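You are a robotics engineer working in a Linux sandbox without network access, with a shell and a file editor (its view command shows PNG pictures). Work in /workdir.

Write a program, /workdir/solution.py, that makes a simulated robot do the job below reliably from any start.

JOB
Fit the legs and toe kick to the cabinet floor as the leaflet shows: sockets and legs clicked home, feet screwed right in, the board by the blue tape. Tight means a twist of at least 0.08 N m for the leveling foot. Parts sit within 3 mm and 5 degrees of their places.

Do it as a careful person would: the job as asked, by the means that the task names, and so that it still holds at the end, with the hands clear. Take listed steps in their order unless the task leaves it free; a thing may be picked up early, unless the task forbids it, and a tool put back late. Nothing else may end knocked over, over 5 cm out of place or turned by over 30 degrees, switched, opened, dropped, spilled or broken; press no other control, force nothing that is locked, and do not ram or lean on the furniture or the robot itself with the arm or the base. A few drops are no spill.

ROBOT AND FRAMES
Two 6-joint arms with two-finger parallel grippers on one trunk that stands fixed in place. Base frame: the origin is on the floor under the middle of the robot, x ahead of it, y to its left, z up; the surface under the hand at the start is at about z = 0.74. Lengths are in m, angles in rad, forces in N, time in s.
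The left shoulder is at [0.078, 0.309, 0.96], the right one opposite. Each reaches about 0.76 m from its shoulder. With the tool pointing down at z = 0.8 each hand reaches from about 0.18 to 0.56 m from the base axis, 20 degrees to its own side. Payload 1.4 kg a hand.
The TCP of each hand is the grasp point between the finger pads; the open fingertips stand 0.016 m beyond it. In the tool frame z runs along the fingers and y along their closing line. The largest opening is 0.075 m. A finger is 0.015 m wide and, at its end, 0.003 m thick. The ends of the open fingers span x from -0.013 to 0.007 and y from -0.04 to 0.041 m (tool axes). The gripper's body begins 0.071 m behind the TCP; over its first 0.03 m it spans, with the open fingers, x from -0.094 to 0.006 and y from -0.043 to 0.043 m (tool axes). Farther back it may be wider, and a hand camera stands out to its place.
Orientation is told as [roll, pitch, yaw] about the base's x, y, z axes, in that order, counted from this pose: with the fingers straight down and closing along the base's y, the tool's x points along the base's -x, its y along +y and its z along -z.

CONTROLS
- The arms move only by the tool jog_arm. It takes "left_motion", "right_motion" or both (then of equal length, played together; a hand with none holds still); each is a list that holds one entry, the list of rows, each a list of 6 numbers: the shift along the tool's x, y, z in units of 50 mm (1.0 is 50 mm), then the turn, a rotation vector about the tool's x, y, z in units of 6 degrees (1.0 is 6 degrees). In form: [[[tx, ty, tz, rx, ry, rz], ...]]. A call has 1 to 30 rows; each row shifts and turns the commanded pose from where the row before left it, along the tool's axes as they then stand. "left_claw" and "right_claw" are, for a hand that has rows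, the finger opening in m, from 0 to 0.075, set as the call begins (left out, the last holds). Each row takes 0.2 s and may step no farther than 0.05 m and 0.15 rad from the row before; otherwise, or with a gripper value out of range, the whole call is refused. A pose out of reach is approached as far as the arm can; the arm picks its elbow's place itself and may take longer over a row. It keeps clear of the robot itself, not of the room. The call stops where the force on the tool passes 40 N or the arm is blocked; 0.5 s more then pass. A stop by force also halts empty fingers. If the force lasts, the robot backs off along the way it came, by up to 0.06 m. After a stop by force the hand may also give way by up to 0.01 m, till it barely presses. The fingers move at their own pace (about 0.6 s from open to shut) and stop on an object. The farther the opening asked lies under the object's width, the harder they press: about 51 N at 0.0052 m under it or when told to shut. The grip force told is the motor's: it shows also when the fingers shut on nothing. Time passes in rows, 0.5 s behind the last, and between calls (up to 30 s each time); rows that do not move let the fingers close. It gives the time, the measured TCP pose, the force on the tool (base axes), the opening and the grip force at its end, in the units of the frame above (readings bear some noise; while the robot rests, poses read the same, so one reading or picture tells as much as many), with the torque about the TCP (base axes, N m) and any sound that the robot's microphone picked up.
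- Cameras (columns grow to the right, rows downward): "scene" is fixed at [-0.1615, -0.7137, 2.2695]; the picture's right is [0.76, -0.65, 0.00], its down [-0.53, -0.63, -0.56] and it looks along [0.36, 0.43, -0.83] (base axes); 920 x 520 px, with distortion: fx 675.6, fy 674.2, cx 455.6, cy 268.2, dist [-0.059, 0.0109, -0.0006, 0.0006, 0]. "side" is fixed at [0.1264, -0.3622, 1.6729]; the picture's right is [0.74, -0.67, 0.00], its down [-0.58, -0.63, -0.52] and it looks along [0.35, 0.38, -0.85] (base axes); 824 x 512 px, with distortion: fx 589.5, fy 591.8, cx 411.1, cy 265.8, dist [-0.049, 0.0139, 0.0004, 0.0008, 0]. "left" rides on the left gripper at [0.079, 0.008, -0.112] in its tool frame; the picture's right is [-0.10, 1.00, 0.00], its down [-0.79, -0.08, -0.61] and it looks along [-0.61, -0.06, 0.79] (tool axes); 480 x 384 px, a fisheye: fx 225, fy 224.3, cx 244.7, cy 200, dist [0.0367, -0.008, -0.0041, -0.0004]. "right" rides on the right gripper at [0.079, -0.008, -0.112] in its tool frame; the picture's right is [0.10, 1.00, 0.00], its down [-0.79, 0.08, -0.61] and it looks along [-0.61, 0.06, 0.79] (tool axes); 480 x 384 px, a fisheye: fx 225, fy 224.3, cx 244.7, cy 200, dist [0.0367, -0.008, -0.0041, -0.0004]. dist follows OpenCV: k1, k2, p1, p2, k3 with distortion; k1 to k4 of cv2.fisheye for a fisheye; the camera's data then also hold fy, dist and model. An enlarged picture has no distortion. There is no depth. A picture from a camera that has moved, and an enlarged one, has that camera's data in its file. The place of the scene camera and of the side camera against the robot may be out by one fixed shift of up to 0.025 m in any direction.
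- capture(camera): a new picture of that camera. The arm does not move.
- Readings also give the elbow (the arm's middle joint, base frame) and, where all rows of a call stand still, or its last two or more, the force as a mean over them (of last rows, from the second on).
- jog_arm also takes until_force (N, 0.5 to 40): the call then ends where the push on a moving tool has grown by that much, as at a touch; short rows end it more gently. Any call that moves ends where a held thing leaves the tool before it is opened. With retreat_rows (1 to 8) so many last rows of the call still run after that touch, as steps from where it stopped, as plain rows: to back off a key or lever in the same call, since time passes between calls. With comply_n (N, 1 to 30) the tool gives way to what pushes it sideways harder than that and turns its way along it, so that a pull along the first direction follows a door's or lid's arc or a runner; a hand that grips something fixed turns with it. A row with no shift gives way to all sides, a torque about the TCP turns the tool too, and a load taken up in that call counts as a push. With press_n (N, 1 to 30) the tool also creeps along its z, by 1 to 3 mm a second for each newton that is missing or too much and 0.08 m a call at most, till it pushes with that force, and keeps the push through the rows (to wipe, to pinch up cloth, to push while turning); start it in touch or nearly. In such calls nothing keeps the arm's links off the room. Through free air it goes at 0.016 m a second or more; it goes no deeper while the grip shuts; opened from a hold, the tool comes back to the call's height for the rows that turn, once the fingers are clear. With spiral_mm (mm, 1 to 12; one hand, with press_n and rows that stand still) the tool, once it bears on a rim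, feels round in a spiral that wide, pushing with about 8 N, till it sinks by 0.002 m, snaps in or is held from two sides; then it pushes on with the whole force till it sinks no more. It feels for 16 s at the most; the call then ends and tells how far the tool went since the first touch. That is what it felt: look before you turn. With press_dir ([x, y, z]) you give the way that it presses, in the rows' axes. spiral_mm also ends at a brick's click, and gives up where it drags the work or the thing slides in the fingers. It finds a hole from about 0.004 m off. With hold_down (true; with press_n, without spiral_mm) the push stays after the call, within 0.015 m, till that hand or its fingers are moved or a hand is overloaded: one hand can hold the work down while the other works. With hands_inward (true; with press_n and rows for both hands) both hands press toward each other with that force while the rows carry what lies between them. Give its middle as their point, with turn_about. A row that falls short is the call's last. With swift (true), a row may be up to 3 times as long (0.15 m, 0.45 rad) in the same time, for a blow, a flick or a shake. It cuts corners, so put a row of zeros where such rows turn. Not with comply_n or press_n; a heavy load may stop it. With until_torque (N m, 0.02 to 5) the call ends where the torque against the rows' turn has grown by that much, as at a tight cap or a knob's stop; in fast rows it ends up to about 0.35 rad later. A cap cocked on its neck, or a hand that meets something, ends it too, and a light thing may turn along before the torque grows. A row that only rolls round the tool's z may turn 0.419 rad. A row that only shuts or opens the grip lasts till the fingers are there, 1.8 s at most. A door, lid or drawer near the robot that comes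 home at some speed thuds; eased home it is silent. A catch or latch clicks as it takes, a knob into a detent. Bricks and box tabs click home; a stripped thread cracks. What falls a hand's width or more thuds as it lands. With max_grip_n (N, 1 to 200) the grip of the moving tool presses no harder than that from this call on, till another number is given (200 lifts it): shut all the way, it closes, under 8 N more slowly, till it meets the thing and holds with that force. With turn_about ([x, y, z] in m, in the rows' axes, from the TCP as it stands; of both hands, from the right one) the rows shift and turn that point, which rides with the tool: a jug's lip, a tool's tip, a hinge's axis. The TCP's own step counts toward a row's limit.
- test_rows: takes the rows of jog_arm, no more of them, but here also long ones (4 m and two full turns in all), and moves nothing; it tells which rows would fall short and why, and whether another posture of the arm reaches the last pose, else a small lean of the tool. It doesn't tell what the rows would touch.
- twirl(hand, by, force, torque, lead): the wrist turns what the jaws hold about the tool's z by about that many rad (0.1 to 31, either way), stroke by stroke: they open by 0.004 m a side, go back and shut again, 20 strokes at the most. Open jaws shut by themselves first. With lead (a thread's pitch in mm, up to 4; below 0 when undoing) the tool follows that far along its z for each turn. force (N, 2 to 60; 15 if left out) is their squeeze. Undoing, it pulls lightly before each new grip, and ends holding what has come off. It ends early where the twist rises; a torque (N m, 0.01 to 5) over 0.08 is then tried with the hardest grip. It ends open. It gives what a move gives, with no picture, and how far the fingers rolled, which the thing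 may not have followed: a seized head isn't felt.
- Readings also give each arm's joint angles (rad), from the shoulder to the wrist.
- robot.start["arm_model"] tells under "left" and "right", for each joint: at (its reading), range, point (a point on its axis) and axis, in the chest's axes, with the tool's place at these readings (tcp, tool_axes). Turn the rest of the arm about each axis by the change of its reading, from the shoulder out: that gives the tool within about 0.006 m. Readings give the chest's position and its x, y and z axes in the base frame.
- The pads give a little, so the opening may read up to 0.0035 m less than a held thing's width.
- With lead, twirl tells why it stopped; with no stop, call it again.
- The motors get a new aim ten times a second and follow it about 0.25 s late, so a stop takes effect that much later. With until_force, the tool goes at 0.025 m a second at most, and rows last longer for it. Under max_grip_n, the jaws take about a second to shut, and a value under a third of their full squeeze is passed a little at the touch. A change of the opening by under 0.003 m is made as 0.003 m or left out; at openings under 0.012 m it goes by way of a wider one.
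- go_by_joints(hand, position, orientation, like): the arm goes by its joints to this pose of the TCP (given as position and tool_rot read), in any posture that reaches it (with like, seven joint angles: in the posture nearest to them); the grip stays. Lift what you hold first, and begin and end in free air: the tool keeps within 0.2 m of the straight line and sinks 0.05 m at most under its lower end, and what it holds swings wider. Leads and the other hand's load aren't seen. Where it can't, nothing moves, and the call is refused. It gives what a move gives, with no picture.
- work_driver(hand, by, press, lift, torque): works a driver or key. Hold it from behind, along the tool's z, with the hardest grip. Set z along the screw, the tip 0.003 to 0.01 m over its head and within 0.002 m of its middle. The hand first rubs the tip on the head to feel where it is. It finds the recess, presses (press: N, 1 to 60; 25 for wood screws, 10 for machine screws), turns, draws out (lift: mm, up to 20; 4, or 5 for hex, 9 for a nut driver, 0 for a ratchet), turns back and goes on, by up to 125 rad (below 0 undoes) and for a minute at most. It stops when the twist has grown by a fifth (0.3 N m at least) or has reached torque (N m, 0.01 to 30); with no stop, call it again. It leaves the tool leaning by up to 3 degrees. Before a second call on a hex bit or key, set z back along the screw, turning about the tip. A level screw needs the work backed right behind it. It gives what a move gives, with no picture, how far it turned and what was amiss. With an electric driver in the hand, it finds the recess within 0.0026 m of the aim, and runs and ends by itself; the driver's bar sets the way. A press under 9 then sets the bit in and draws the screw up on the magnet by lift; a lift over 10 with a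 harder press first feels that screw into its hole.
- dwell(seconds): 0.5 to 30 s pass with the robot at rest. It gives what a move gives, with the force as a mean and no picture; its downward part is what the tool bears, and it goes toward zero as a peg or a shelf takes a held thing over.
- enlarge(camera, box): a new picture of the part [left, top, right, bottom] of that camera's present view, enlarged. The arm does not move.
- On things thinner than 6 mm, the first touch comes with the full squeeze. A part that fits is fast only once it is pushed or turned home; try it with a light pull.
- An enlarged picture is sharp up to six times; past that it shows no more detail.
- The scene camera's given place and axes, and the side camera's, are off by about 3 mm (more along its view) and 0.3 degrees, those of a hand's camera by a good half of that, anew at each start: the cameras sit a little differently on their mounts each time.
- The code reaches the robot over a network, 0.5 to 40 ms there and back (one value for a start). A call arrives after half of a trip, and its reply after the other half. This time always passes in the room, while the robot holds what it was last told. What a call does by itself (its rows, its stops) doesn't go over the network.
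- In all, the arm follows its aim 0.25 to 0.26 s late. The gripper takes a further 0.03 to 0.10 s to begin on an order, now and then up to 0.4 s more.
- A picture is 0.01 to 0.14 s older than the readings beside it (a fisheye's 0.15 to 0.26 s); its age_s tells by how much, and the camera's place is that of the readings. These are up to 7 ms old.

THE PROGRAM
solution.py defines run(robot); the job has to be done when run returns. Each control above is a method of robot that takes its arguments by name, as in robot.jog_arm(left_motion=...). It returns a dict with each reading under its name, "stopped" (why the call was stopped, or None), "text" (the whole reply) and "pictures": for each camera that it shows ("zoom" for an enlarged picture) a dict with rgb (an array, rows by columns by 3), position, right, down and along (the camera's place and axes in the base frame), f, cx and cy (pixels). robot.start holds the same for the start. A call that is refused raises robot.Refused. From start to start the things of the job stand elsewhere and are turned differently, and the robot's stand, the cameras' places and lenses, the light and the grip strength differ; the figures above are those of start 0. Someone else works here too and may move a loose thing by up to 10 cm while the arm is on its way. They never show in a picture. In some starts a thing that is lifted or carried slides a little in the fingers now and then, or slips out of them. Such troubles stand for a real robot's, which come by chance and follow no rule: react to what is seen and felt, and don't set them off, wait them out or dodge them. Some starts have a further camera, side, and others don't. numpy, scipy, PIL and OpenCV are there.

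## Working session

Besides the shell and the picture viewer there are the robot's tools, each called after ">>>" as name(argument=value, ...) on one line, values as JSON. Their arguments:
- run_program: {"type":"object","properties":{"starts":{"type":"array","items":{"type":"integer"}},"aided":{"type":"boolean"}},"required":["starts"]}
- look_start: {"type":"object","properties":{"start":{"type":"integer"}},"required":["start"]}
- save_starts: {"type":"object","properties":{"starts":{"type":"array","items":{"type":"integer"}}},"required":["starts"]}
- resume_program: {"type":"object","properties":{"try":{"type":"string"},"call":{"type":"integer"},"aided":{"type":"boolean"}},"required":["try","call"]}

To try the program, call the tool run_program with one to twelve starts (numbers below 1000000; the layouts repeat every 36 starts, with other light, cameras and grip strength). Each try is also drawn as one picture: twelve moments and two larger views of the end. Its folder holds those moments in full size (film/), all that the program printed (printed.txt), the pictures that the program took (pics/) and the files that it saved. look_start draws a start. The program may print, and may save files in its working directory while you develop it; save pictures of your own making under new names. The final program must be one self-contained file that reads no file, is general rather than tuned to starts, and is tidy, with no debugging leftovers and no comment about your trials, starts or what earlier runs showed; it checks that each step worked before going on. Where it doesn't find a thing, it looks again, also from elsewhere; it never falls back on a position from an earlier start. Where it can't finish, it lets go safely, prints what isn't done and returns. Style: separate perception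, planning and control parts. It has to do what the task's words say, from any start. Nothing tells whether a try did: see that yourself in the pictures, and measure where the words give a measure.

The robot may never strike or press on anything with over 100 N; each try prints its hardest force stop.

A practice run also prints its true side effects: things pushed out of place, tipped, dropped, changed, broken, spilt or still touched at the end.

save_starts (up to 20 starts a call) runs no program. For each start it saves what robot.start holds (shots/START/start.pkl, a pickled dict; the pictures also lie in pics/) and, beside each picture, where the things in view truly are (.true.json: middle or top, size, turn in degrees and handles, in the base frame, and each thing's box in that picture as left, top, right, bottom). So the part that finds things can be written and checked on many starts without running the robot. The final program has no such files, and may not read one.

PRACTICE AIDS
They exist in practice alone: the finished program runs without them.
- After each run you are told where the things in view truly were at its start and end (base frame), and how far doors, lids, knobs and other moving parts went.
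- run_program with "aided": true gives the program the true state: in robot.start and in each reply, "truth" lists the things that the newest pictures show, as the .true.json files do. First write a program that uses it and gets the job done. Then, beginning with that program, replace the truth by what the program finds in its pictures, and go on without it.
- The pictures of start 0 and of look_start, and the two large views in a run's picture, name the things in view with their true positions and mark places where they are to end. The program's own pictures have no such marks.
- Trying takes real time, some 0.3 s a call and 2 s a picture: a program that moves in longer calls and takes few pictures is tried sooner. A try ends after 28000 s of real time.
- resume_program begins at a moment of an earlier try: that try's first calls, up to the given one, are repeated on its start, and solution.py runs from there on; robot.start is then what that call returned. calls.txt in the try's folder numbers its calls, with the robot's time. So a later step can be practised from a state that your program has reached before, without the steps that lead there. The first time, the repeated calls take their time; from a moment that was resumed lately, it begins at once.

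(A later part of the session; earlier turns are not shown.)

```bash
cd /workdir; cat src/e_job.py
```

```text
class Scout:
    """Moves the arms through free air and keeps the world model true with their cameras."""

    # Spots to look at, in the panel's frame, and the kinds of part that are laid out there.
    PART_SPOTS = [((-0.33, -0.04), (SOCKET, LEG)), ((-0.33, 0.18), (SOCKET, LEG)), ((0.35, -0.04), (FOOT, CLIP)), ((0.35, 0.18), (FOOT, CLIP))]
    # Looks that show an arm's errors: place along the panel, distance, and bearing, slant and roll in degrees.
    TRIAL_LOOKS = [(0.05, 0.42, 0, 30, 0), (0.1, 0.33, 35, 25, -35), (0.1, 0.33, -35, 25, 35), (0.12, 0.3, 0, 55, 0),
                   (0.1, 0.3, 20, 10, 70), (0.1, 0.3, -20, 10, -70), (0.14, 0.26, 0, 15, 0), (0.24, 0.3, 0, 35, 0)]

    def __init__(self, world, arms, planner):
        self.world, self.arms, self.planner = world, arms, planner

    def park(self, arm):
        if np.abs(arm.joints - PARKED).max() > 0.1:
            arm.travel(*self.planner.route(arm, PARKED, arm.width))

    def go(self, arm, joints, claw=None, alone=True, exact=True):
        """Bring an arm to these joint angles, or near them; the other one first gets out of the way."""
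        if self.world.panel:
            self.world.move_panel(level(self.world.panel.pose, PANEL_Z))
        for other in self.arms:
            if alone and other is not arm and not other.load:
                self.park(other)
        if not arm.travel(*self.planner.route(arm, joints, max(arm.width, claw or 0)), claw) and exact:
            raise Setback(f"the {arm.side} arm fell short of its goal")

    def look_at(self, point, distance, arms=None, alone=True, **wishes):
        """Bring the best placed free hand's camera to bear on a point; returns the arm and its view, or None twice."""
        choices = [(*self.planner.viewpoint(arm, point, distance, alone=alone, **wishes), arm) for arm in arms or self.arms if not arm.load]
        _, joints, arm = min(choices, key=lambda choice: choice[0])
        if joints is None:
            return None, None
        self.go(arm, joints, WIDEST, alone, exact=False)
        return arm, arm.view()

    def post_watcher(self, arm, point, distance, slant, hiders=()):
        """Have the other hand's camera look along the panel at a point where this arm works; returns that other arm."""
        watcher = next(other for other in self.arms if other is not arm)
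        outward = point - watcher.linkage.base
        along = self.world.panel.pose[:3, 0] * np.sign(self.world.panel.pose[:3, 0] @ (arm.linkage.base - watcher.linkage.base))
        hiders = [*hiders, *arm.body()] + [thing for thing in self.world.things() if thing.shape in (BOARD, LEAFLET, FOOT)]
        bearing = np.clip(wrap(np.arctan2(along[1], along[0]) - np.arctan2(outward[1], outward[0])), -60 * DEG, 60 * DEG)
        if not self.look_at(point, distance, [watcher], False, bearing=bearing, slant=slant, hiders=hiders)[1]:
            raise Setback(f"the {watcher.side} hand finds no place from which to watch")
        return watcher

    def on_panel(self, x, y, z=0.0):
        return apply(self.world.panel.pose, np.array([x, y, z]))

    # ---------------------------------------------------------------- the panel

    def find_panel(self):
        """Look over the table until the panel shows; returns the view and the sighting."""
        for slant, spot, arm in itertools.product((25, 40), [(0.42, 0.15), (0.42, -0.05), (0.42, 0.35)], self.arms):
            view = None if arm.load else self.look_at(np.r_[spot, PANEL_Z], 0.5, [arm], slant=slant * DEG)[1]
            if view:
                sightings = [locate(view, PANEL, guess, camera_doubt(view, place_of(guess), 15, 3) + doubt(8, 1.5))
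                             for guess in guess_panel(view)]
                best = max(sightings, key=lambda sighting: sighting.match * sighting.in_view)
                if best.good(0.6 if self.world.fitted else 0.7, 0.45):
                    return view, best
        raise Setback("the cabinet floor is not to be seen")

    def learn_arms(self):
        """Find the panel, and learn from looks at it where each hand truly is."""
        looks = [self.find_panel()]
        panel = self.world.panel = Thing(PANEL, calibrate(looks[0][1].pose, looks))
        self.guard_leaflet(panel.pose @ shift(0, 0.16, 0))
        for arm in sorted(self.arms, key=lambda arm: arm.linkage is not looks[0][0].linkage):
            side = np.sign(apply(inverse(panel.pose), arm.linkage.base)[0])
            for along, distance, *angles in self.TRIAL_LOOKS:
                wishes = dict(zip(("bearing", "slant", "roll"), np.array(angles) * DEG))
                view = self.look_at(self.on_panel(side * along, 0), distance, [arm], **wishes)[1]
                if view:
                    known = sum(seen.linkage is arm.linkage for seen, _ in looks)
                    unsure = camera_doubt(view, place_of(panel.pose), *((18, 4), (12, 2.5), (7, 1.5))[min(known, 2)])
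                    sighting = locate(view, PANEL, panel.pose, unsure)
                    if sighting.good(0.7, 0.3):
                        looks.append((view, sighting))
                        panel.pose = calibrate(panel.pose, looks)
            if sum(view.linkage is arm.linkage for view, _ in looks) < 3:
                raise Setback(f"the {arm.side} hand has too poor a view of the cabinet floor")

    def check_panel(self):
        """Look whether the panel has been moved, with the hands kept high."""
        with self.world.hands_over(0.12):
            arm, view = self.look_at(place_of(self.world.panel.pose), 0.42)
            if not view or not self.match_panel(arm, view):
                self.world.move_panel(self.find_panel()[1].pose)

    def in_the_way(self, arm, without=()):
        """The things that may hide something from an arm's camera."""
        for other in self.arms:
            if other.load:
                other.load.thing.pose = other.pose @ other.load.seat
        things = self.world.things() + [other.load.thing for other in self.arms if other.load]
        things += [part for other in self.arms if other is not arm for part in other.body()]
        return [thing for thing in things if thing not in without and thing.shape not in (PANEL, RACK, LEAFLET)]

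    def match_panel(self, arm, view):
        """Set the panel, with all that is fitted to it, where this view shows it; returns the sighting, or None."""
        guess, others = self.world.panel.pose, self.in_the_way(arm)
        for slide in (3, 14):
            unsure = camera_doubt(view, place_of(guess), 4, 0.8) + doubt((slide, slide, 0.1), (0.1, 0.1, slide / 4))
            sighting = locate(view, PANEL, guess, unsure, others)
            if sighting.good(0.62, 0.08):
                self.world.move_panel(sighting.pose)
                return sighting
        return None

    def sight_panel(self, arm, view):
        sighting = self.match_panel(arm, view)
        if not sighting:
            raise Setback("the cabinet floor is not where it was")
        return sighting

    # ---------------------------------------------------------------- the board and the leaflet

    def guard_leaflet(self, board_pose):
        """Keep the hands out of all the room behind the board in which the leaflet may stand."""
        self.world.fixtures = [thing for thing in self.world.fixtures if thing.shape is not LEAFLET] + [
            Thing(LEAFLET, level(board_pose, TABLE_Z) @ shift(x, 0.045, 0) @ LEAFLET_LEAN) for x in (-0.1, 0.1)]

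    def find_board(self):
        """Look for the board behind the panel, and else on it."""
        self.world.loose = [thing for thing in self.world.loose if thing.shape is not BOARD]
        for distance, slant in ((0.42, 35), (0.5, 50), (0.35, 20)):
            arm, view = self.look_at(self.on_panel(0, 0.2), distance, slant=slant * DEG)
            if view:
                frame, others = level(self.world.panel.pose, TABLE_Z), self.in_the_way(arm)
                guesses = [frame @ shift(x, y, 0) for x, y in itertools.product((0, -0.08, 0.08), (0.2, 0.16, 0.25, 0.3))]
                for guess in guesses + [self.world.home(BOARD, None), self.world.panel.pose] * bool(self.world.fitted):
                    unsure = camera_doubt(view, place_of(guess), 3, 0.6) + doubt((25, 18, 0.5), (0.5, 0.2, 5), frame)
                    sighting = locate(view, BOARD, guess, unsure, others)
                    if sighting.good(0.62, 0.35):
                        self.world.loose.append(Thing(BOARD, sighting.pose))
                        return self.world.loose[-1]
        raise Setback("the board is not to be seen")

    def find_leaflet(self, board):
        frame = level(board.pose, TABLE_Z)
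        self.guard_leaflet(frame)
        view = self.look_at(apply(frame, np.array([0, 0.14, 0.15])), 0.55, slant=65 * DEG)[1]
        if view:
            unsure = doubt((18, 15, 2), (1.5, 0.4, 4), frame)
            best = max((locate(view, LEAFLET, frame @ shift(x, 0.06, 0) @ LEAFLET_LEAN, unsure, [board]) for x in np.arange(-0.1, 0.11, 0.04)),
                       key=lambda sighting: sighting.match * sighting.in_view ** 0.3)
            if best.good(0.55, 0.25):
                self.world.fixtures = [thing for thing in self.world.fixtures if thing.shape is not LEAFLET] + [Thing(LEAFLET, best.pose)]

    # ---------------------------------------------------------------- the small parts

    def survey(self):
        """Find everything that is laid out on the table."""
        self.world.loose = []
        self.find_leaflet(self.find_board())
        for spot, shapes in self.PART_SPOTS:
            self.look_over(self.on_panel(*spot), shapes)
        rack = find_rack(self.world.panel, self.world.at_hand(SOCKET))
        if rack is not None:
            self.world.fixtures += [Thing(RACK, rack), Thing(RACK, rack @ shift(RACK_SPAN, 0, 0))]
        self.find_missing()
        self.world.ground = TABLE_Z

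    def missing(self):
        held = [arm.load.thing.shape for arm in self.arms if arm.load]
        return [shape for shape in (SOCKET, LEG, FOOT, CLIP) if self.world.missing(shape) > held.count(shape)]

    def find_missing(self, rounds=2):
        """Look for parts that are not accounted for: where one was last seen, then everywhere, and again from other sides."""
        near, self.world.last_seen = self.world.last_seen, None
        spots = [self.on_panel(x, y) for (x, y), _ in self.PART_SPOTS] + [self.on_panel(x, y) for x in (-0.12, 0.12) for y in (-0.04, 0.18)]
        if near is not None:
            spots = [np.r_[near[:2], PANEL_Z]] + sorted(spots, key=lambda spot: np.linalg.norm(spot - near))
        with self.world.hands_over(0.08):
            for attempt, spot in itertools.product(range(rounds), spots):
                if self.missing():
                    self.look_over(spot, self.missing(), bearing=self.planner.random.uniform(-0.8, 0.8) * (attempt > 0),
                                   slant=(22 + 15 * (attempt % 2)) * DEG)

    def look_into(self, shape, hole):
        """See whether a part that was lost over its place stands in it."""
        home, near = self.world.home(shape, hole), self.world.last_seen
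        if not self.world.missing(shape) or near is not None and np.linalg.norm((near - place_of(home))[:2]) > 60 * MM:
            return
        arm, view = self.look_at(apply(home, shape.middle), 0.3, slant=45 * DEG)
        if view:
            self.sight_panel(arm, view)
            guess, others = self.world.home(shape, hole) @ shift(0, 0, 6 * MM), self.in_the_way(arm)
            zoom = arm.view(apply(guess, shape.middle), shape.radius + 30 * MM)
            sighting = locate(zoom, shape, guess, doubt((1.5, 1.5, 5), (3, 3, 12)), others)
            if sighting.good(0.7, 0.25) and has_colour(zoom, shape, sighting.pose, others):
                self.world.loose.append(Thing(shape, sighting.pose))

    def look_over(self, spot, shapes, **wishes):
        """Enlarge each blot of the right colour round a spot, and note the parts that are found."""
        arm, view = self.look_at(spot, 0.36, **wishes)
        for group in ((SOCKET, LEG), (FOOT,), (CLIP,)) if view else ():
            tried = []
            while len(tried) < 12 and set(group) & set(shapes) & set(self.missing()):
                others = self.in_the_way(arm)
                known = others + [thing for thing in self.world.fixtures if thing.shape is LEAFLET]
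                seeds = [seed for seed in blobs(view, group[0], spot, 0.25, known)
                         if self.on_table(seed) and all(np.linalg.norm(seed - old) > 18 * MM for old in tried)]
                if not seeds:
                    break
                tried.append(seeds[0])
                support = self.world.support(seeds[0])
                seed = view.on_plane(view.project(seeds[0]), support + 22 * MM)
                zoom = arm.view(seed, 0.085)
                thing = identify(zoom, group, seed, support, others)
                if thing and thing.shape in self.missing() and all(np.linalg.norm(thing.middle - other.middle) > 25 * MM for other in others):
                    self.world.loose.append(thing)
                    if not thing.ends_known:
                        tell_ends(zoom, thing, others)

    def on_table(self, point):
        x, y, _ = apply(inverse(self.world.panel.pose), point)
        return -0.56 < x < 0.62 and -0.26 < y < 0.44

    def sight(self, arm, thing, again=False):
        """Measure a loose thing anew, with less doubt if that is done again. If it is gone, strike it off."""
        shape, others, millimetres = thing.shape, self.in_the_way(arm, [thing]), 2.0 if again else 4.0
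        if shape is BOARD:
            view, unsure = arm.view(), doubt((millimetres, millimetres, 0.3), (0.1, 0.1, millimetres / 5), thing.pose)
        else:
            view = arm.view(thing.middle, shape.radius + 25 * MM)
            unsure = camera_doubt(view, thing.middle, millimetres, 0.6) + doubt((millimetres, millimetres, 0.5), (0.6, 0.6, millimetres))
        sighting = locate(view, shape, thing.pose, unsure, others)
        if shape is not BOARD and sighting.match < 0.7 and not again:
            other = identify(view, [shape], thing.middle, self.world.support(thing.middle), others, sighting.match + 0.15)
            if other:
                thing.pose, thing.ends_known = other.pose, other.ends_known
                raise Setback(f"a {shape.name} lies otherwise than it seemed")
        strayed = np.linalg.norm(apply(sighting.pose, shape.middle) - thing.middle) > 12 * MM
        if not sighting.good(0.65 if strayed else 0.5, 0.1) or strayed and not has_colour(view, shape, sighting.pose, others):
            self.world.lose(thing)
            raise Setback(f"a {shape.name} is not where it was")
        thing.pose = sighting.pose
        if not thing.ends_known:
            tell_ends(view, thing, others)

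    def learn_ends(self, leg):
        """Look along a leg until it shows which of its ends is open."""
        axis = leg.pose[:3, 2]
        for aside, slant in itertools.product((0, 25, -25), (50, 35, 65)):
            if not leg.ends_known:
                arm = min(self.arms, key=lambda arm: np.linalg.norm(leg.middle - arm.linkage.base))
                bearing = wrap(2 * (np.arctan2(axis[1], axis[0]) - np.arctan2(*(leg.middle - arm.linkage.base)[1::-1]))) / 2
                if self.look_at(leg.middle, 0.26, [arm], bearing=bearing + aside * DEG, slant=slant * DEG)[1]:
                    self.sight(arm, leg)

    # ---------------------------------------------------------------- the work in hand

    def sight_load(self, arm, margin, view=None):
        """Measure how the held part sits between the fingers; returns whether the view shows it.

        It keeps its seat unless another one fits the picture better by the margin.
        """
        load, shape = arm.load, arm.load.thing.shape
        others, guess = self.in_the_way(arm, [load.thing]), arm.pose @ load.seat
        view = view or (arm.view() if shape is BOARD else arm.view(load.thing.middle, shape.radius + 15 * MM))

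        def unsure(slide):
            spin = doubt(0.1, (0.1, 0.1, 0.1 if shape is BOARD else 4 * slide), guess)
            askew = 0.3 if shape is BOARD else slide
            return doubt((2.5 * slide, min(1.5, 3 * slide), 2.5 * slide), (askew, 4 * slide, askew), arm.pose) + spin

        best = refine(view, shape, guess, guess, unsure(0.12 if margin else 0.6), others)
        if margin:
            best.pose = guess
        for slide, lead in ((1, margin + 0.04), (3.5, max(margin, 0.25))):
            if best.match + best.detail + lead < 1.95:
                other = locate(view, shape, guess, unsure(slide), others)
                if other.match + other.detail > max(best.match + best.detail + lead, 1.25):
                    best = other
        if best.good(0.55, 0.08):
            load.seat, load.thing.pose = inverse(arm.pose) @ best.pose, best.pose
        return best.good(0.55, 0.08)

    def sight_fitted(self, arm, view, thing, lean=1.0, rise=0.3, spin=0.1):
        """Measure a fitted part, which may lean about its hole, stand high or be turned by so many degrees and millimetres."""
        unsure = pivot_doubt((thing.middle - place_of(self.world.panel.pose)) * UP, (1, 1, rise), (lean, lean, spin)) + doubt(0.5, 0.05)
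        sighting = locate(view, thing.shape, thing.pose, unsure, self.in_the_way(arm, [thing]))
        if sighting.good(0.5, 0.05):
            thing.pose = sighting.pose
        return sighting.good(0.5, 0.05)

    def gauge(self, arm, hole, lean):
        """Measure the held part and what is to take it, which may lean by so many degrees; returns the part's home."""
        shape = arm.load.thing.shape
        panel = self.sight_panel(arm, arm.view())
        home = self.world.home(shape, hole)
        top, bottom = apply(arm.load.thing.pose, 2 * shape.middle[2] * UP), apply(home, (DEPTH[shape] - 20 * MM) * UP)
        zoom = arm.view((top + bottom) / 2, np.linalg.norm(top - bottom) / 2 + 35 * MM)
        self.sight_load(arm, 0.4, zoom)
        if shape is SOCKET:
            closer = refine(zoom, PANEL, panel.pose, panel.pose, panel.covariance, self.in_the_way(arm))
            if closer.good(0.6, 0):
                self.world.move_panel(closer.pose)
            return self.world.home(shape, hole)
        receiver = self.world.fitted[RECEIVER[shape], hole]
        receiver.pose = self.world.home(receiver.shape, hole)
        self.sight_fitted(arm, zoom, receiver, lean)
        home = home @ turn("z", CLIP_LEAD)
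        return spun_like(receiver.pose @ shift(0, 0, HOME_HEIGHT[shape] - HOME_HEIGHT[receiver.shape]), home)

    def height_of_fitted(self, arm, shape, hole, rise=3.0):
        """Measure a part in its place; returns how far it stands over its home, or None if it is not seen there."""
        thing = self.world.fitted[shape, hole]
        self.sight_panel(arm, arm.view())
        before = thing.pose
        if not self.sight_fitted(arm, arm.view(thing.middle, shape.radius + 25 * MM), thing, 1.2, rise, 3.0):
            return None
        if shape.round:
            thing.pose = spun_like(thing.pose, before)
        return apply(inverse(self.world.home(shape, hole)), thing.middle)[2] - shape.middle[2]

    def check_clicked(self):
        """After a pop, look which of the parts that were clicked in has come out."""
        for arm in self.arms:
            arm.pops = 0
        for hole in HOLES:
            shape = next((shape for shape in (LEG, SOCKET) if (shape, hole) in self.world.fitted), None)
            arm = shape and (FOOT, hole) not in self.world.fitted and self.look_at(self.world.fitted[shape, hole].middle, 0.3, slant=45 * DEG)[0]
            if arm:
                height = self.height_of_fitted(arm, shape, hole)
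                if height is None or height > 2.5 * MM:
                    self.world.unfit(shape, hole)

    def clip_turn(self, watcher, hole):
        """The clockwise angle that takes a fitted clip to its home; None if its channel is hidden."""
        self.sight_panel(watcher, watcher.view())
        clip, home = self.world.fitted[CLIP, hole], self.world.home(CLIP, hole)
        zoom = watcher.view(apply(home, CLIP.middle), 75 * MM)
        pose = find_channel(zoom, home, self.in_the_way(watcher, [clip]))
        if pose is None:
            return None
        clip.pose = pose
        self.sight_fitted(watcher, zoom, clip, lean=0.3, spin=4)
        return yaw_of(inverse(home) @ clip.pose)

    def gauge_board(self, board, eyes, millimetres=5.0):
        """Measure the board against the panel with these arms' cameras; returns whether it was made out.

        The pose that the last of them sees is noted.
        """
        unsure, seen = doubt(np.array([1.6, 0.8, 1]) * millimetres, (2, 2.5, 1), self.world.panel.pose), False
        local = inverse(self.world.panel.pose) @ board.pose
        for eye in eyes:
            view = eye.view() if eye.load else eye.view(self.on_panel(0, 0.06, 0.03), 0.27)
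            self.sight_panel(eye, view)
            sighting = locate(view, BOARD, self.world.panel.pose @ local, unsure, self.in_the_way(eye, [board]))
            if sighting.good(0.5, 0.05):
                local, unsure, seen = inverse(self.world.panel.pose) @ sighting.pose, sighting.covariance + doubt(0.4, 0.1), True
        board.pose = self.world.panel.pose @ local
        return seen

    def gauge_held_board(self, arm, watcher):
        """Measure the held board with the other hand's camera and then with the holding hand's own; returns its home."""
        load = arm.load
        self.sight_panel(arm, arm.view())
        load.thing.pose = arm.pose @ load.seat
        if not self.gauge_board(load.thing, [watcher, arm]):
            raise Setback("the board in the hand can't be made out")
        load.seat = inverse(arm.pose) @ load.thing.pose
        return self.world.home(BOARD, None)
```

```bash
cd /workdir; cat src/f_fit.py src/g_job.py
```

```text
DIP = 7 * MM  # fine moves end with this much of a descent
FULL_TURN = 2 * np.pi * THREAD_LENGTH / THREAD_PITCH  # takes a foot to the end of its thread
FREE_RUN, SURELY_TIGHT = FULL_TURN - 45 * DEG, FULL_TURN + 90 * DEG
TIGHT = 0.08  # N m
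RUNNING_PUSH, TIGHTENING_PUSH = 5.0, 13.0  # these raise the friction of the socket, against which a foot is turned


class Fitter:
    """The hands' skills. Each checks its result and raises Setback if that is amiss."""

    def __init__(self, world, planner, scout):
        self.world, self.planner, self.scout = world, planner, scout

    # ---------------------------------------------------------------- taking and leaving

    def over(self, arm, tool, thing):
        """The tool's pose, raised until the fingertips clear the top of the thing."""
        top = apply(thing.pose, thing.shape.corners)[:, 2].max()
        return self.planner.above(arm, tool, max(HOVER, top + 28 * MM - tool[2, 3]))

    def close_in(self, arm, thing, grasp, opening, measure):
        """Bring the open fingers round a thing, measuring it anew on the way. They stay over whatever their tips touch."""
        planned, raised = thing.middle, 0.0
        self.scout.go(arm, arm.linkage.read_joints(self.over(arm, thing.pose @ grasp, thing)), opening)
        for count in range(7):
            measure(count > 0)
            goal = shift(0, 0, raised) @ thing.pose @ grasp
            if np.linalg.norm(thing.middle - planned) > 25 * MM or arm.linkage.slack(arm.linkage.read_joints(goal)) < -0.05:
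                raise Setback(f"the {thing.shape.name} is not where the hand can take it")
            if np.linalg.norm(place_of(goal) - place_of(arm.pose)) < (1.5 + 0.3 * count) * MM:
                break
            stopped = arm.steer(goal, 6 * MM, DIP, until_force=10)
            short = arm.pose[2, 3] - goal[2, 3]
            if stopped or short > 2.5 * MM and arm.read_pose[2, 3] - arm.aim[2, 3] > 4.5 * MM:
                raised += max(short, 0) + 1 * MM
                if raised > 7.5 * MM:
                    raise Setback(f"something is in the fingers' way to the {thing.shape.name}")
        arm.tare()

    def take(self, move):
        arm, thing = move.arm, move.thing
        opening = self.planner.roomy_costs(arm, (thing.pose @ move.grasp)[None], move.width, HOVER, [thing])[1][0]
        self.close_in(arm, thing, move.grasp, opening, lambda again: self.scout.sight(arm, thing, again))
        arm.grip()
        self.world.loose.remove(thing)
        arm.load = Load(thing, inverse(arm.pose) @ thing.pose, move.width)
        arm.load.seat[1, 3] -= apply(arm.load.seat, thing.shape.middle)[1]
        if not arm.holds(move.width) or arm.steer(self.planner.above(arm, arm.pose, HOVER), 8 * MM, until_force=14):
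            self.world.lose(thing)
            self.let_go(arm, opening)
            raise Setback(f"the {thing.shape.name} did not come up with the hand")
        self.check_hold(arm)
        if not self.scout.sight_load(arm, 0.0):
            raise Setback(f"the {thing.shape.name} in the hand can't be made out")
        aside = np.clip(apply(arm.load.seat, thing.shape.middle)[1], -2 * MM, 2 * MM)
        arm.linkage.errors[12] -= aside / 2
        arm.load.seat[1, 3] -= aside / 2

    @staticmethod
    def check_hold(arm):
        if not arm.holds(arm.load.width):
            raise Setback(f"the {arm.load.thing.shape.name} slipped out of the hand")

    def let_go(self, arm, opening):
        """Open the fingers and lift them clear of what they held."""
        thing = arm.load.thing
        arm.relax()
        thing.pose, arm.load = arm.pose @ arm.load.seat, None
        arm.play([], claw=opening, rest=4)
        arm.steer(self.over(arm, arm.pose, thing), step=8 * MM)

    def carry(self, arm, goal, rise, pressed=False):
        """Bring the load over its goal; returns the goal as spun for the arm, and the opening to let go with."""
        goal, opening = self.planner.spin_for(arm, goal, rise, pressed)
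        self.scout.go(arm, arm.linkage.read_joints(shift(0, 0, rise) @ goal @ inverse(arm.load.seat)))
        self.check_hold(arm)
        return goal, opening

    def set_down(self, arm, goal):
        """Stand or lay the load on the panel."""
        thing = arm.load.thing
        goal, opening = self.carry(arm, goal, 22 * MM)
        seen_level = inverse(self.world.panel.pose)
        goal = self.scout.sight_panel(arm, arm.view()).pose @ seen_level @ goal
        self.scout.sight_load(arm, 0.2)
        goal = spun_like(goal, thing.pose) if thing.shape.round else goal
        for height in (9 * MM, 5 * MM):
            arm.steer(shift(0, 0, height) @ goal @ inverse(arm.load.seat), 6 * MM, DIP)
        arm.tare()
        arm.steer(shift(0, 0, -2.5 * MM) @ goal @ inverse(arm.load.seat), step=1.5 * MM, until_force=3.5)
        self.let_go(arm, opening)
        self.world.loose.append(thing)
        self.scout.sight(arm, thing)

    def back_off(self, arm):
        """Lift a hand out from among the parts."""
        arm.relax()
        if self.planner.clearance(arm, arm.joints[None], arm.width, load=arm.load)[0] < 15 * MM:
            if not arm.load and 5 * MM < arm.width < 60 * MM:
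                arm.play([], claw=arm.width + 12 * MM, rest=4)
            arm.steer(self.planner.above(arm, arm.pose, 45 * MM), step=6 * MM, until_force=20)

    def put_aside(self, arm):
        """Set the load down wherever the hand can."""
        self.set_down(arm, self.planner.resting_place(arm))

    def lower_and_let_go(self, arm):
        """As a last resort, lower the load straight down until it rests on something, and leave it there."""
        arm.tare()
        bottom = apply(arm.pose @ arm.load.seat, arm.load.thing.shape.corners)[:, 2].min()
        arm.steer(shift(0, 0, TABLE_Z - bottom) @ arm.pose, step=2 * MM, until_force=4)
        self.let_go(arm, opening_for(arm.load.width))

    def drag(self, thing, arm, tool, draw, push, measure):
        """Hook a thing with the shut fingertips and draw it along under a push."""
        hook = inverse(thing.pose) @ tool
        self.scout.go(arm, arm.linkage.read_joints(self.planner.above(arm, tool, 25 * MM)), 0.0)
        for height in (14 * MM, 9 * MM):
            measure()
            arm.steer(self.planner.above(arm, thing.pose @ hook, height), step=6 * MM, until_force=8)
        arm.tare()
        arm.steer(thing.pose @ hook, step=1.5 * MM, until_force=3)
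        shares = np.linspace(0, 1, 12)[:, None]
        arm.bear(shift(*(shares * draw).T) @ arm.pose, np.minimum(4 * shares, 1) * push, FINGERTIP, [arm.lag] * len(shares), until_force=22)
        arm.relax()
        arm.steer(self.planner.above(arm, shift(*-6 * MM * unit(draw)) @ arm.pose, 40 * MM), step=6 * MM)

    def rake(self, thing, arm, tool, draw):
        """Draw a part nearer that is too far to grasp."""
        self.drag(thing, arm, shift(0, 0, -4 * MM) @ tool, draw, 1.5 * unit(draw) - 2 * UP, lambda: self.scout.sight(arm, thing))
        thing.pose = shift(*draw) @ thing.pose
        self.world.lose(thing)

    def pull_panel(self, arm, tool, draw):
        """Draw the panel a little nearer by its far edge."""
        panel = self.world.panel
        self.drag(panel, arm, tool, draw + 7 * MM * unit(draw), 6 * unit(draw) - 2.5 * UP, lambda: self.scout.sight_panel(arm, arm.view()))
        self.world.move_panel(shift(*draw) @ panel.pose)
        self.scout.check_panel()

    # ---------------------------------------------------------------- putting parts in

    def line_up(self, arm, gauge):
        """Steer the load to just over the mouth of its place, as the gauge shows it; returns its home."""
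        load, shape = arm.load, arm.load.thing.shape
        for count in range(10):
            self.check_hold(arm)
            home = gauge()
            home = spun_like(home, load.thing.pose) if shape.round else home
            misses = apply(inverse(home) @ load.thing.pose, TIPS.get(shape, np.zeros((1, 3))))
            misses[:, :2] -= TIPS.get(shape, np.zeros((1, 3)))[:, :2]
            gap, aside = misses[:, 2].min() - DEPTH[shape], np.linalg.norm(misses[:, :2], axis=1).max()
            askew = np.linalg.norm(rotation_vector(load.thing.pose @ inverse(home)))
            near = (0.45 + 0.15 * count + 0.8 * (shape is BOARD)) * MM
            if count and gap < 8 * MM and aside < near and askew < (1.2 + 0.2 * count) * DEG:
                break
            if askew > 5 * DEG and np.isinf(self.planner.pose_costs(arm, (home @ inverse(load.seat))[None], load.width, 0, reserve=0)[0]):
                raise Setback(f"the {shape.name} has shifted in the hand")
            wanted = home @ shift(0, 0, DEPTH[shape] + (4.5 if count else 6.5) * MM)
            if askew < 0.7 * DEG and shape is not BOARD:
                wanted[:3, :3] = load.thing.pose[:3, :3]
            arm.steer(wanted @ inverse(load.seat), 4 * MM, DIP, until_force=9)
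        return home

    def slide_in(self, arm, gauge, rest=0.0):
        """Slide the load into the mouth of its place and on toward its rest height.

        Returns the plunge and its depth at which the load is to rest, or None twice if the load does not enter.
        """
        load, shape = arm.load, arm.load.thing.shape
        for _ in range(2):
            home = self.line_up(arm, gauge)
            height = apply(inverse(home) @ load.thing.pose, TIPS.get(shape, np.zeros((1, 3))))[:, 2].mean()
            plunge, mouth = Plunge(arm, place_of(load.seat) * (shape is not BOARD), -home[:3, 2]), height - DEPTH[shape]
            plunge.go(mouth + 8 * MM)
            if plunge.depth < mouth + 5 * MM:
                plunge.wiggle(5, 2.5 * MM)
                plunge.go(mouth + 9 * MM)
            self.check_hold(arm)
            if plunge.depth > mouth + 5 * MM:
                plunge.go(height - rest + 1 * MM, until_force=7)
                return plunge, height - rest
            plunge.go(mouth - 9 * MM)
        return None, None

    @staticmethod
    def press_home(plunge, force, done):
        """Press until done; in between, let the hand give way to whatever wedges the load."""
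        for attempt in range(3):
            if not done():
                if attempt:
                    plunge.arm.relax()
                    plunge.start = shift(*-plunge.depth * plunge.down) @ plunge.arm.pose
                    plunge.wiggle(min(force, 12), 1.5 * MM)
                plunge.press(force + 3 * attempt)

    def present(self, arm, hole):
        """Bring the load over its place and see how it now sits in the hand; returns the opening to let go with.

        A leg is measured on the way, over the bare panel, for its end is lost against a dark socket.
        """
        shape = arm.load.thing.shape
        home, rise = self.world.home(shape, hole), DEPTH[shape] + 18 * MM
        if shape is LEG:
            inward = 70 * MM * unit((place_of(self.world.panel.pose) - place_of(home)) * [1, 1, 0])
            goal = self.planner.spin_for(arm, home, rise, True)[0]
            joints = arm.linkage.read_joints(shift(*inward + rise * UP) @ goal @ inverse(arm.load.seat))
            if arm.linkage.slack(joints) > SLACK / 2:
                self.scout.go(arm, joints)
                self.check_hold(arm)
                self.scout.sight_load(arm, 0.12)
        opening = self.carry(arm, home, rise, shape in CLICKING)[1]
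        if shape is not LEG:
            self.scout.sight_load(arm, 0.15)
        return opening

    def insert(self, arm, hole, lean):
        """Slide the load into its place and press it home; what takes it may lean by so many degrees."""
        thing, shape = arm.load.thing, arm.load.thing.shape
        rest, clicks = THREAD_LENGTH if shape is FOOT else 0.0, arm.clicks
        for _ in range(2):
            opening = self.present(arm, hole)
            plunge, bottom = self.slide_in(arm, lambda: self.scout.gauge(arm, hole, lean), rest)
            if plunge:
                break
        else:
            raise Setback(f"the {shape.name} would not go into its place")
        if shape in CLICKING:
            self.press_home(plunge, 32, lambda: arm.clicks > clicks)
        else:
            plunge.press(5)
            self.press_home(plunge, 7, lambda: plunge.depth > bottom - 2 * MM)
        self.let_go(arm, opening)
        thing.pose = self.world.home(shape, hole) @ shift(0, 0, rest)
        self.world.fitted[shape, hole], home = thing, arm.clicks > clicks
        try:
            if not home:
                height = self.scout.height_of_fitted(arm, shape, hole, rise=5)
                home = shape not in CLICKING and height is not None and height < rest + 3.5 * MM
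        finally:
            if not home:
                self.world.unfit(shape, hole)
        if not home:
            raise Setback(f"the {shape.name} did not go right home")

    # ---------------------------------------------------------------- the board

    def take_board(self, move, pinch, force):
        """Pinch the board with that force, keep it upright while it rises out of its stand, and only then grip it hard."""
        arm, board = move.arm, move.thing
        self.close_in(arm, board, pinch, BOARD_OPENING, lambda again: self.scout.sight(arm, board, again))
        start = arm.pose
        arm.grip(force)
        self.world.lose(board)
        arm.load = Load(board, inverse(move.grasp), move.width)
        for rise in np.arange(0, 37, 6) * MM:
            arm.steer(self.planner.above(arm, start, rise), step=3 * MM, rest=1)
        arm.grip()
        self.check_hold(arm)
        self.scout.sight_load(arm, 0.0)

    def insert_board(self, arm):
        """Slide the board down into both channels and centre it; it arrives with its foot swung away from the legs."""
        board, lean = arm.load.thing, self.planner.board_lean(arm)
        self.carry(arm, self.world.home(BOARD, None) @ lean @ shift(0, 9 * MM, 0) @ turn("x", 7 * DEG), DEPTH[BOARD] + 25 * MM)
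        watcher = self.scout.post_watcher(arm, self.scout.on_panel(0, 0.11, 0.04), 0.5, 55 * DEG)
        plunge, bottom = self.slide_in(arm, lambda: self.scout.gauge_held_board(arm, watcher) @ lean)
        if not plunge:
            raise Setback("the board would not go into the clips")
        plunge.press(8)
        self.press_home(plunge, 14, lambda: plunge.depth > bottom - 1.5 * MM)
        for _ in range(4):
            arm.relax()
            home = self.scout.gauge_held_board(arm, watcher)
            along = apply(inverse(home), board.middle)[0]
            if abs(along) < 1.2 * MM:
                break
            arm.steer(shift(*-along * home[:3, 0]) @ arm.pose, step=1 * MM, until_force=6)
        self.let_go(arm, 30 * MM)
        self.world.fitted[BOARD, None] = board
        seen = self.scout.gauge_board(board, [arm, watcher], 2.0)
        misses = apply(inverse(self.world.home(BOARD, None)) @ board.pose, TIPS[BOARD]) - TIPS[BOARD]
        if seen and np.abs(misses).max() > 2.6 * MM:
            self.world.unfit(BOARD, None)
            raise Setback("the board is not quite in its place")

    # ---------------------------------------------------------------- screwing

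    def foot_height(self, arm, hole):
        height = self.scout.height_of_fitted(arm, FOOT, hole)
        if height is None:
            raise Setback("the foot to be screwed in can't be made out")
        return height

    def stroke(self, crank, hole, steps, push):
        def counted():
            for step in steps:
                self.world.turned[hole] += step
                yield step

        crank.stroke(counted(), push)

    def watch_crank(self, crank, hole):
        """Check that the open hand is still round the foot's home, and that the foot sinks as it should."""
        height = self.foot_height(crank.arm, hole)
        if np.linalg.norm(crank.miss(self.world.home(FOOT, hole))[:2]) > 4 * MM:
            raise Setback("the hand has strayed from the foot")
        if abs(height - crank.height) > 3.2 * MM:
            self.world.turned[hole] = np.clip(FULL_TURN * (1 - (height - 1 * MM) / THREAD_LENGTH), 0, FREE_RUN)
            self.world.tight.discard(hole)
            raise Setback("the foot does not follow its thread")

    def screw(self, hole):
        """Screw a foot in until it is tight."""
        foot, turned = self.world.fitted[FOOT, hole], self.world.turned
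        height = THREAD_LENGTH * max(1 - turned[hole] / FULL_TURN, 0)
        foot.pose = self.world.home(FOOT, hole) @ shift(0, 0, THREAD_LENGTH / 2)
        arm, grasp, sweep = self.planner.stroke(foot)
        foot.pose = self.world.home(FOOT, hole) @ shift(0, 0, height)
        self.close_in(arm, foot, grasp, opening_for(FOOT_WIDTH), lambda again: self.foot_height(arm, hole))
        crank = Crank(arm, self.world.home(FOOT, hole), grasp, sweep, height)
        crank.rehearse(lambda: self.scout.sight_panel(arm, arm.view()) and self.world.home(FOOT, hole))
        while turned[hole] < FREE_RUN - 1 * DEG:
            self.stroke(crank, hole, [min(sweep, FREE_RUN - turned[hole])], RUNNING_PUSH)
            self.watch_crank(crank, hole)
        (self.tighten_with_clip if hole in CLIP_HOLES else self.tighten)(crank, hole)
        self.watch_crank(crank, hole)
        self.world.screwed.add(hole)
        arm.steer(self.over(arm, arm.pose, foot), 8 * MM)

    def tighten(self, crank, hole):
        """Turn a foot on past the end of its thread, where its leg turns along, and press harder until the twist is enough."""
        push = TIGHTENING_PUSH
        while hole not in self.world.tight:
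            if push > 2 * TIGHTENING_PUSH:
                raise Setback("the foot does not come tight")
            self.stroke(crank, hole, np.array([0.8, 0.1, 0.1]) * crank.sweep, push)
            if self.world.turned[hole] > SURELY_TIGHT:
                push += 4
                if crank.added_twist > TIGHT:
                    self.world.tight.add(hole)

    def tighten_with_clip(self, crank, hole):
        """Turn a foot on in small steps until it is tight, while the other hand's camera watches the clip on its leg.

        A clip that is taken past its home is taken on round, for turning back would loosen the foot.
        """
        channel, span, world = apply(self.world.home(CLIP, hole), CLIP_CHANNEL.middle), 24 * DEG, self.world
        seen = []  # the clip's turn, and the foot's

        def next_step():
            """How far to turn on; None if the clip is hidden where it matters."""
            yaw = self.scout.clip_turn(watcher, hole)
            if yaw is None:
                far = hole in world.tight and seen and seen[-1][0] % (2 * np.pi) + seen[-1][1] - world.turned[hole] > 2 * span
                return span if far else None
            seen.append((yaw, world.turned[hole]))
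            yaws = np.array(seen)[:, 0]
            followed = wrap(np.median(yaws[:5]) - yaws[-2:])
            if followed.min() > 2.5 * DEG or crank.added_twist > TIGHT * (1.2 if followed[-1] > 1 * DEG else 1.8):
                world.tight.add(hole)
            if hole not in world.tight:
                return (0.2 if followed[-1] > 2.5 * DEG else 1.5 if followed[-1] > 1 * DEG else 3.2) * DEG
            left = yaw % (2 * np.pi)
            return 0.0 if abs(yaw) < 4.5 * DEG else max(left - 14 * DEG, 0.7 * left)

        def steps():
            room = span
            while room > 1 * DEG and (step := next_step()):
                yield min(room, step)
                room -= step

        for first in np.array([0, 0.5, 1, 0.25, 0.75]) * (crank.sweep - span):
            crank.swing(first + span)
            swept = crank.arm.body()
            crank.swing(first)
            watcher = self.scout.post_watcher(crank.arm, channel, 0.38, 50 * DEG, swept)
            for _ in range(25):
                step = next_step()
                if step == 0:
                    return
                if step is None:
                    break
                self.stroke(crank, hole, steps(), TIGHTENING_PUSH)
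        raise Setback("the clip does not come round to its place")


# ======================================================================================
# The job
# ======================================================================================


class Job:
    """Takes the leaflet's steps in their order, and goes on after a setback."""

    TRIES = 8

    def __init__(self, robot):
        self.world = World()
        self.arms = [Arm(robot, side) for side in ("left", "right")]
        self.planner = Planner(self.world, self.arms)
        self.scout = Scout(self.world, self.arms, self.planner)
        self.fitter = Fitter(self.world, self.planner, self.scout)

    # ---------------------------------------------------------------- the steps

    def prepare(self, attempt):
        self.scout.learn_arms()
        self.scout.survey()

    def make_room(self, attempt):
        """Draw the panel nearer where its far side is at the end of the arms' reach."""
        pull = None if attempt else self.planner.panel_pull()
        if pull:
            self.fitter.pull_panel(*pull)

    def bring(self, shape, hole, attempt):
        """Make one move toward having a part of that shape in its place."""
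        if self.world.last_seen is not None or not self.world.at_hand(shape):
            self.scout.look_into(shape, hole)
            self.scout.find_missing()
        for thing in self.world.at_hand(shape):
            self.scout.learn_ends(thing)
        things = [thing for thing in self.world.at_hand(shape) if thing.ends_known]
        if not things:
            raise Setback(f"no {shape.name} is at hand")
        self.world.move_panel(level(self.world.panel.pose, PANEL_Z))
        home = self.world.home(shape, hole)
        in_place = [thing for thing in things if np.linalg.norm((thing.middle - place_of(home))[:2]) < 30 * MM]
        on_panel = [thing for thing in things if self.world.support(thing.middle) == PANEL_Z]
        moves = (self.planner.next_move(choice, home, attempt) for choice in (in_place, on_panel, things) if choice)
        move = next(filter(None, moves), None)
        if move is None:
            self.fitter.rake(*self.planner.rake(things))
        else:
            self.fitter.take(move)
            if move.final:
                self.fitter.insert(move.arm, hole, 1.2 if attempt or shape is FOOT else 0.5)
            else:
                self.fitter.set_down(move.arm, move.goal)

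    def fit(self, shape, hole, attempt):
        for _ in range(8):
            if (shape, hole) not in self.world.fitted:
                self.bring(shape, hole, attempt)
        if (shape, hole) not in self.world.fitted:
            raise Setback(f"no {shape.name} could be brought to its place")
        if shape is FOOT:
            self.fitter.screw(hole)

    def fit_board(self, attempt):
        board = (self.world.at_hand(BOARD) or [self.scout.find_board()])[0]
        self.world.move_panel(level(self.world.panel.pose, PANEL_Z))
        move, pinch = self.planner.board_move(board, self.world.home(BOARD, None))
        self.fitter.take_board(move, pinch, 18 + 12 * attempt)
        self.fitter.insert_board(move.arm)

    # ---------------------------------------------------------------- their order

    def undone(self):
        """The parts that are not yet home, in the leaflet's order; within one kind, the far places come first."""
        def reach(hole):
            return min(np.linalg.norm(place_of(self.world.home(BOARD, hole)) - arm.linkage.base) for arm in self.arms)

        return [(shape, hole) for shape, holes in PLACES.items()
                for hole in (sorted(holes, key=reach, reverse=True) if self.world.panel else holes)
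                if (shape, hole) not in self.world.fitted or shape is FOOT and hole not in self.world.screwed]

    def recover(self):
        """Free the hands after a setback, and find again what has gone astray."""
        for arm in self.arms:
            if arm.load and not arm.holds(arm.load.width):
                self.world.last_seen, arm.load = place_of(arm.pose), None
            self.fitter.back_off(arm)
        if self.world.panel:
            self.scout.check_panel()
        for arm in self.arms:
            if arm.load:
                self.fitter.put_aside(arm)

    def persist(self, step, *args):
        """Try a step until it works; returns whether it did."""
        for attempt in range(self.TRIES):
            try:
                if attempt:
                    self.recover()
                step(*args, attempt)
                return True
            except (Setback, ValueError) as setback:
                print(f"Setback: {setback}.")
        return False

    def work(self):
        for _ in range(2 * len(self.undone())):
            if any(arm.pops for arm in self.arms):
                self.persist(lambda attempt: self.scout.check_clicked())
            if not self.undone():
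                return
            shape, hole = self.undone()[0]
            if not (self.persist(self.fit_board) if shape is BOARD else self.persist(self.fit, shape, hole)):
                return

    def withdraw(self, attempt):
        """Bring the hands clear of the work, after setting down what they hold."""
        for arm in self.arms:
            if arm.load:
                raise Setback(f"the {arm.side} hand still holds a {arm.load.thing.shape.name}")
            self.fitter.back_off(arm)
            self.scout.park(arm)

    def give_up(self):
        for arm in self.arms:
            with suppress(Setback):
                if arm.load:
                    self.fitter.lower_and_let_go(arm)
                self.fitter.back_off(arm)

    def report(self):
        for shape, hole in self.undone():
            print(f"Not done: the {shape.name}" + (f" at the {hole} hole." if hole else "."))
        if not self.undone():
            print("Done: the sockets, clips, legs, feet and the board are fitted.")


def run(robot):
    job = Job(robot)
    if job.persist(job.prepare) and job.persist(job.make_room):
        job.work()
    if not job.persist(job.withdraw):
        job.give_up()
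    job.report()
```

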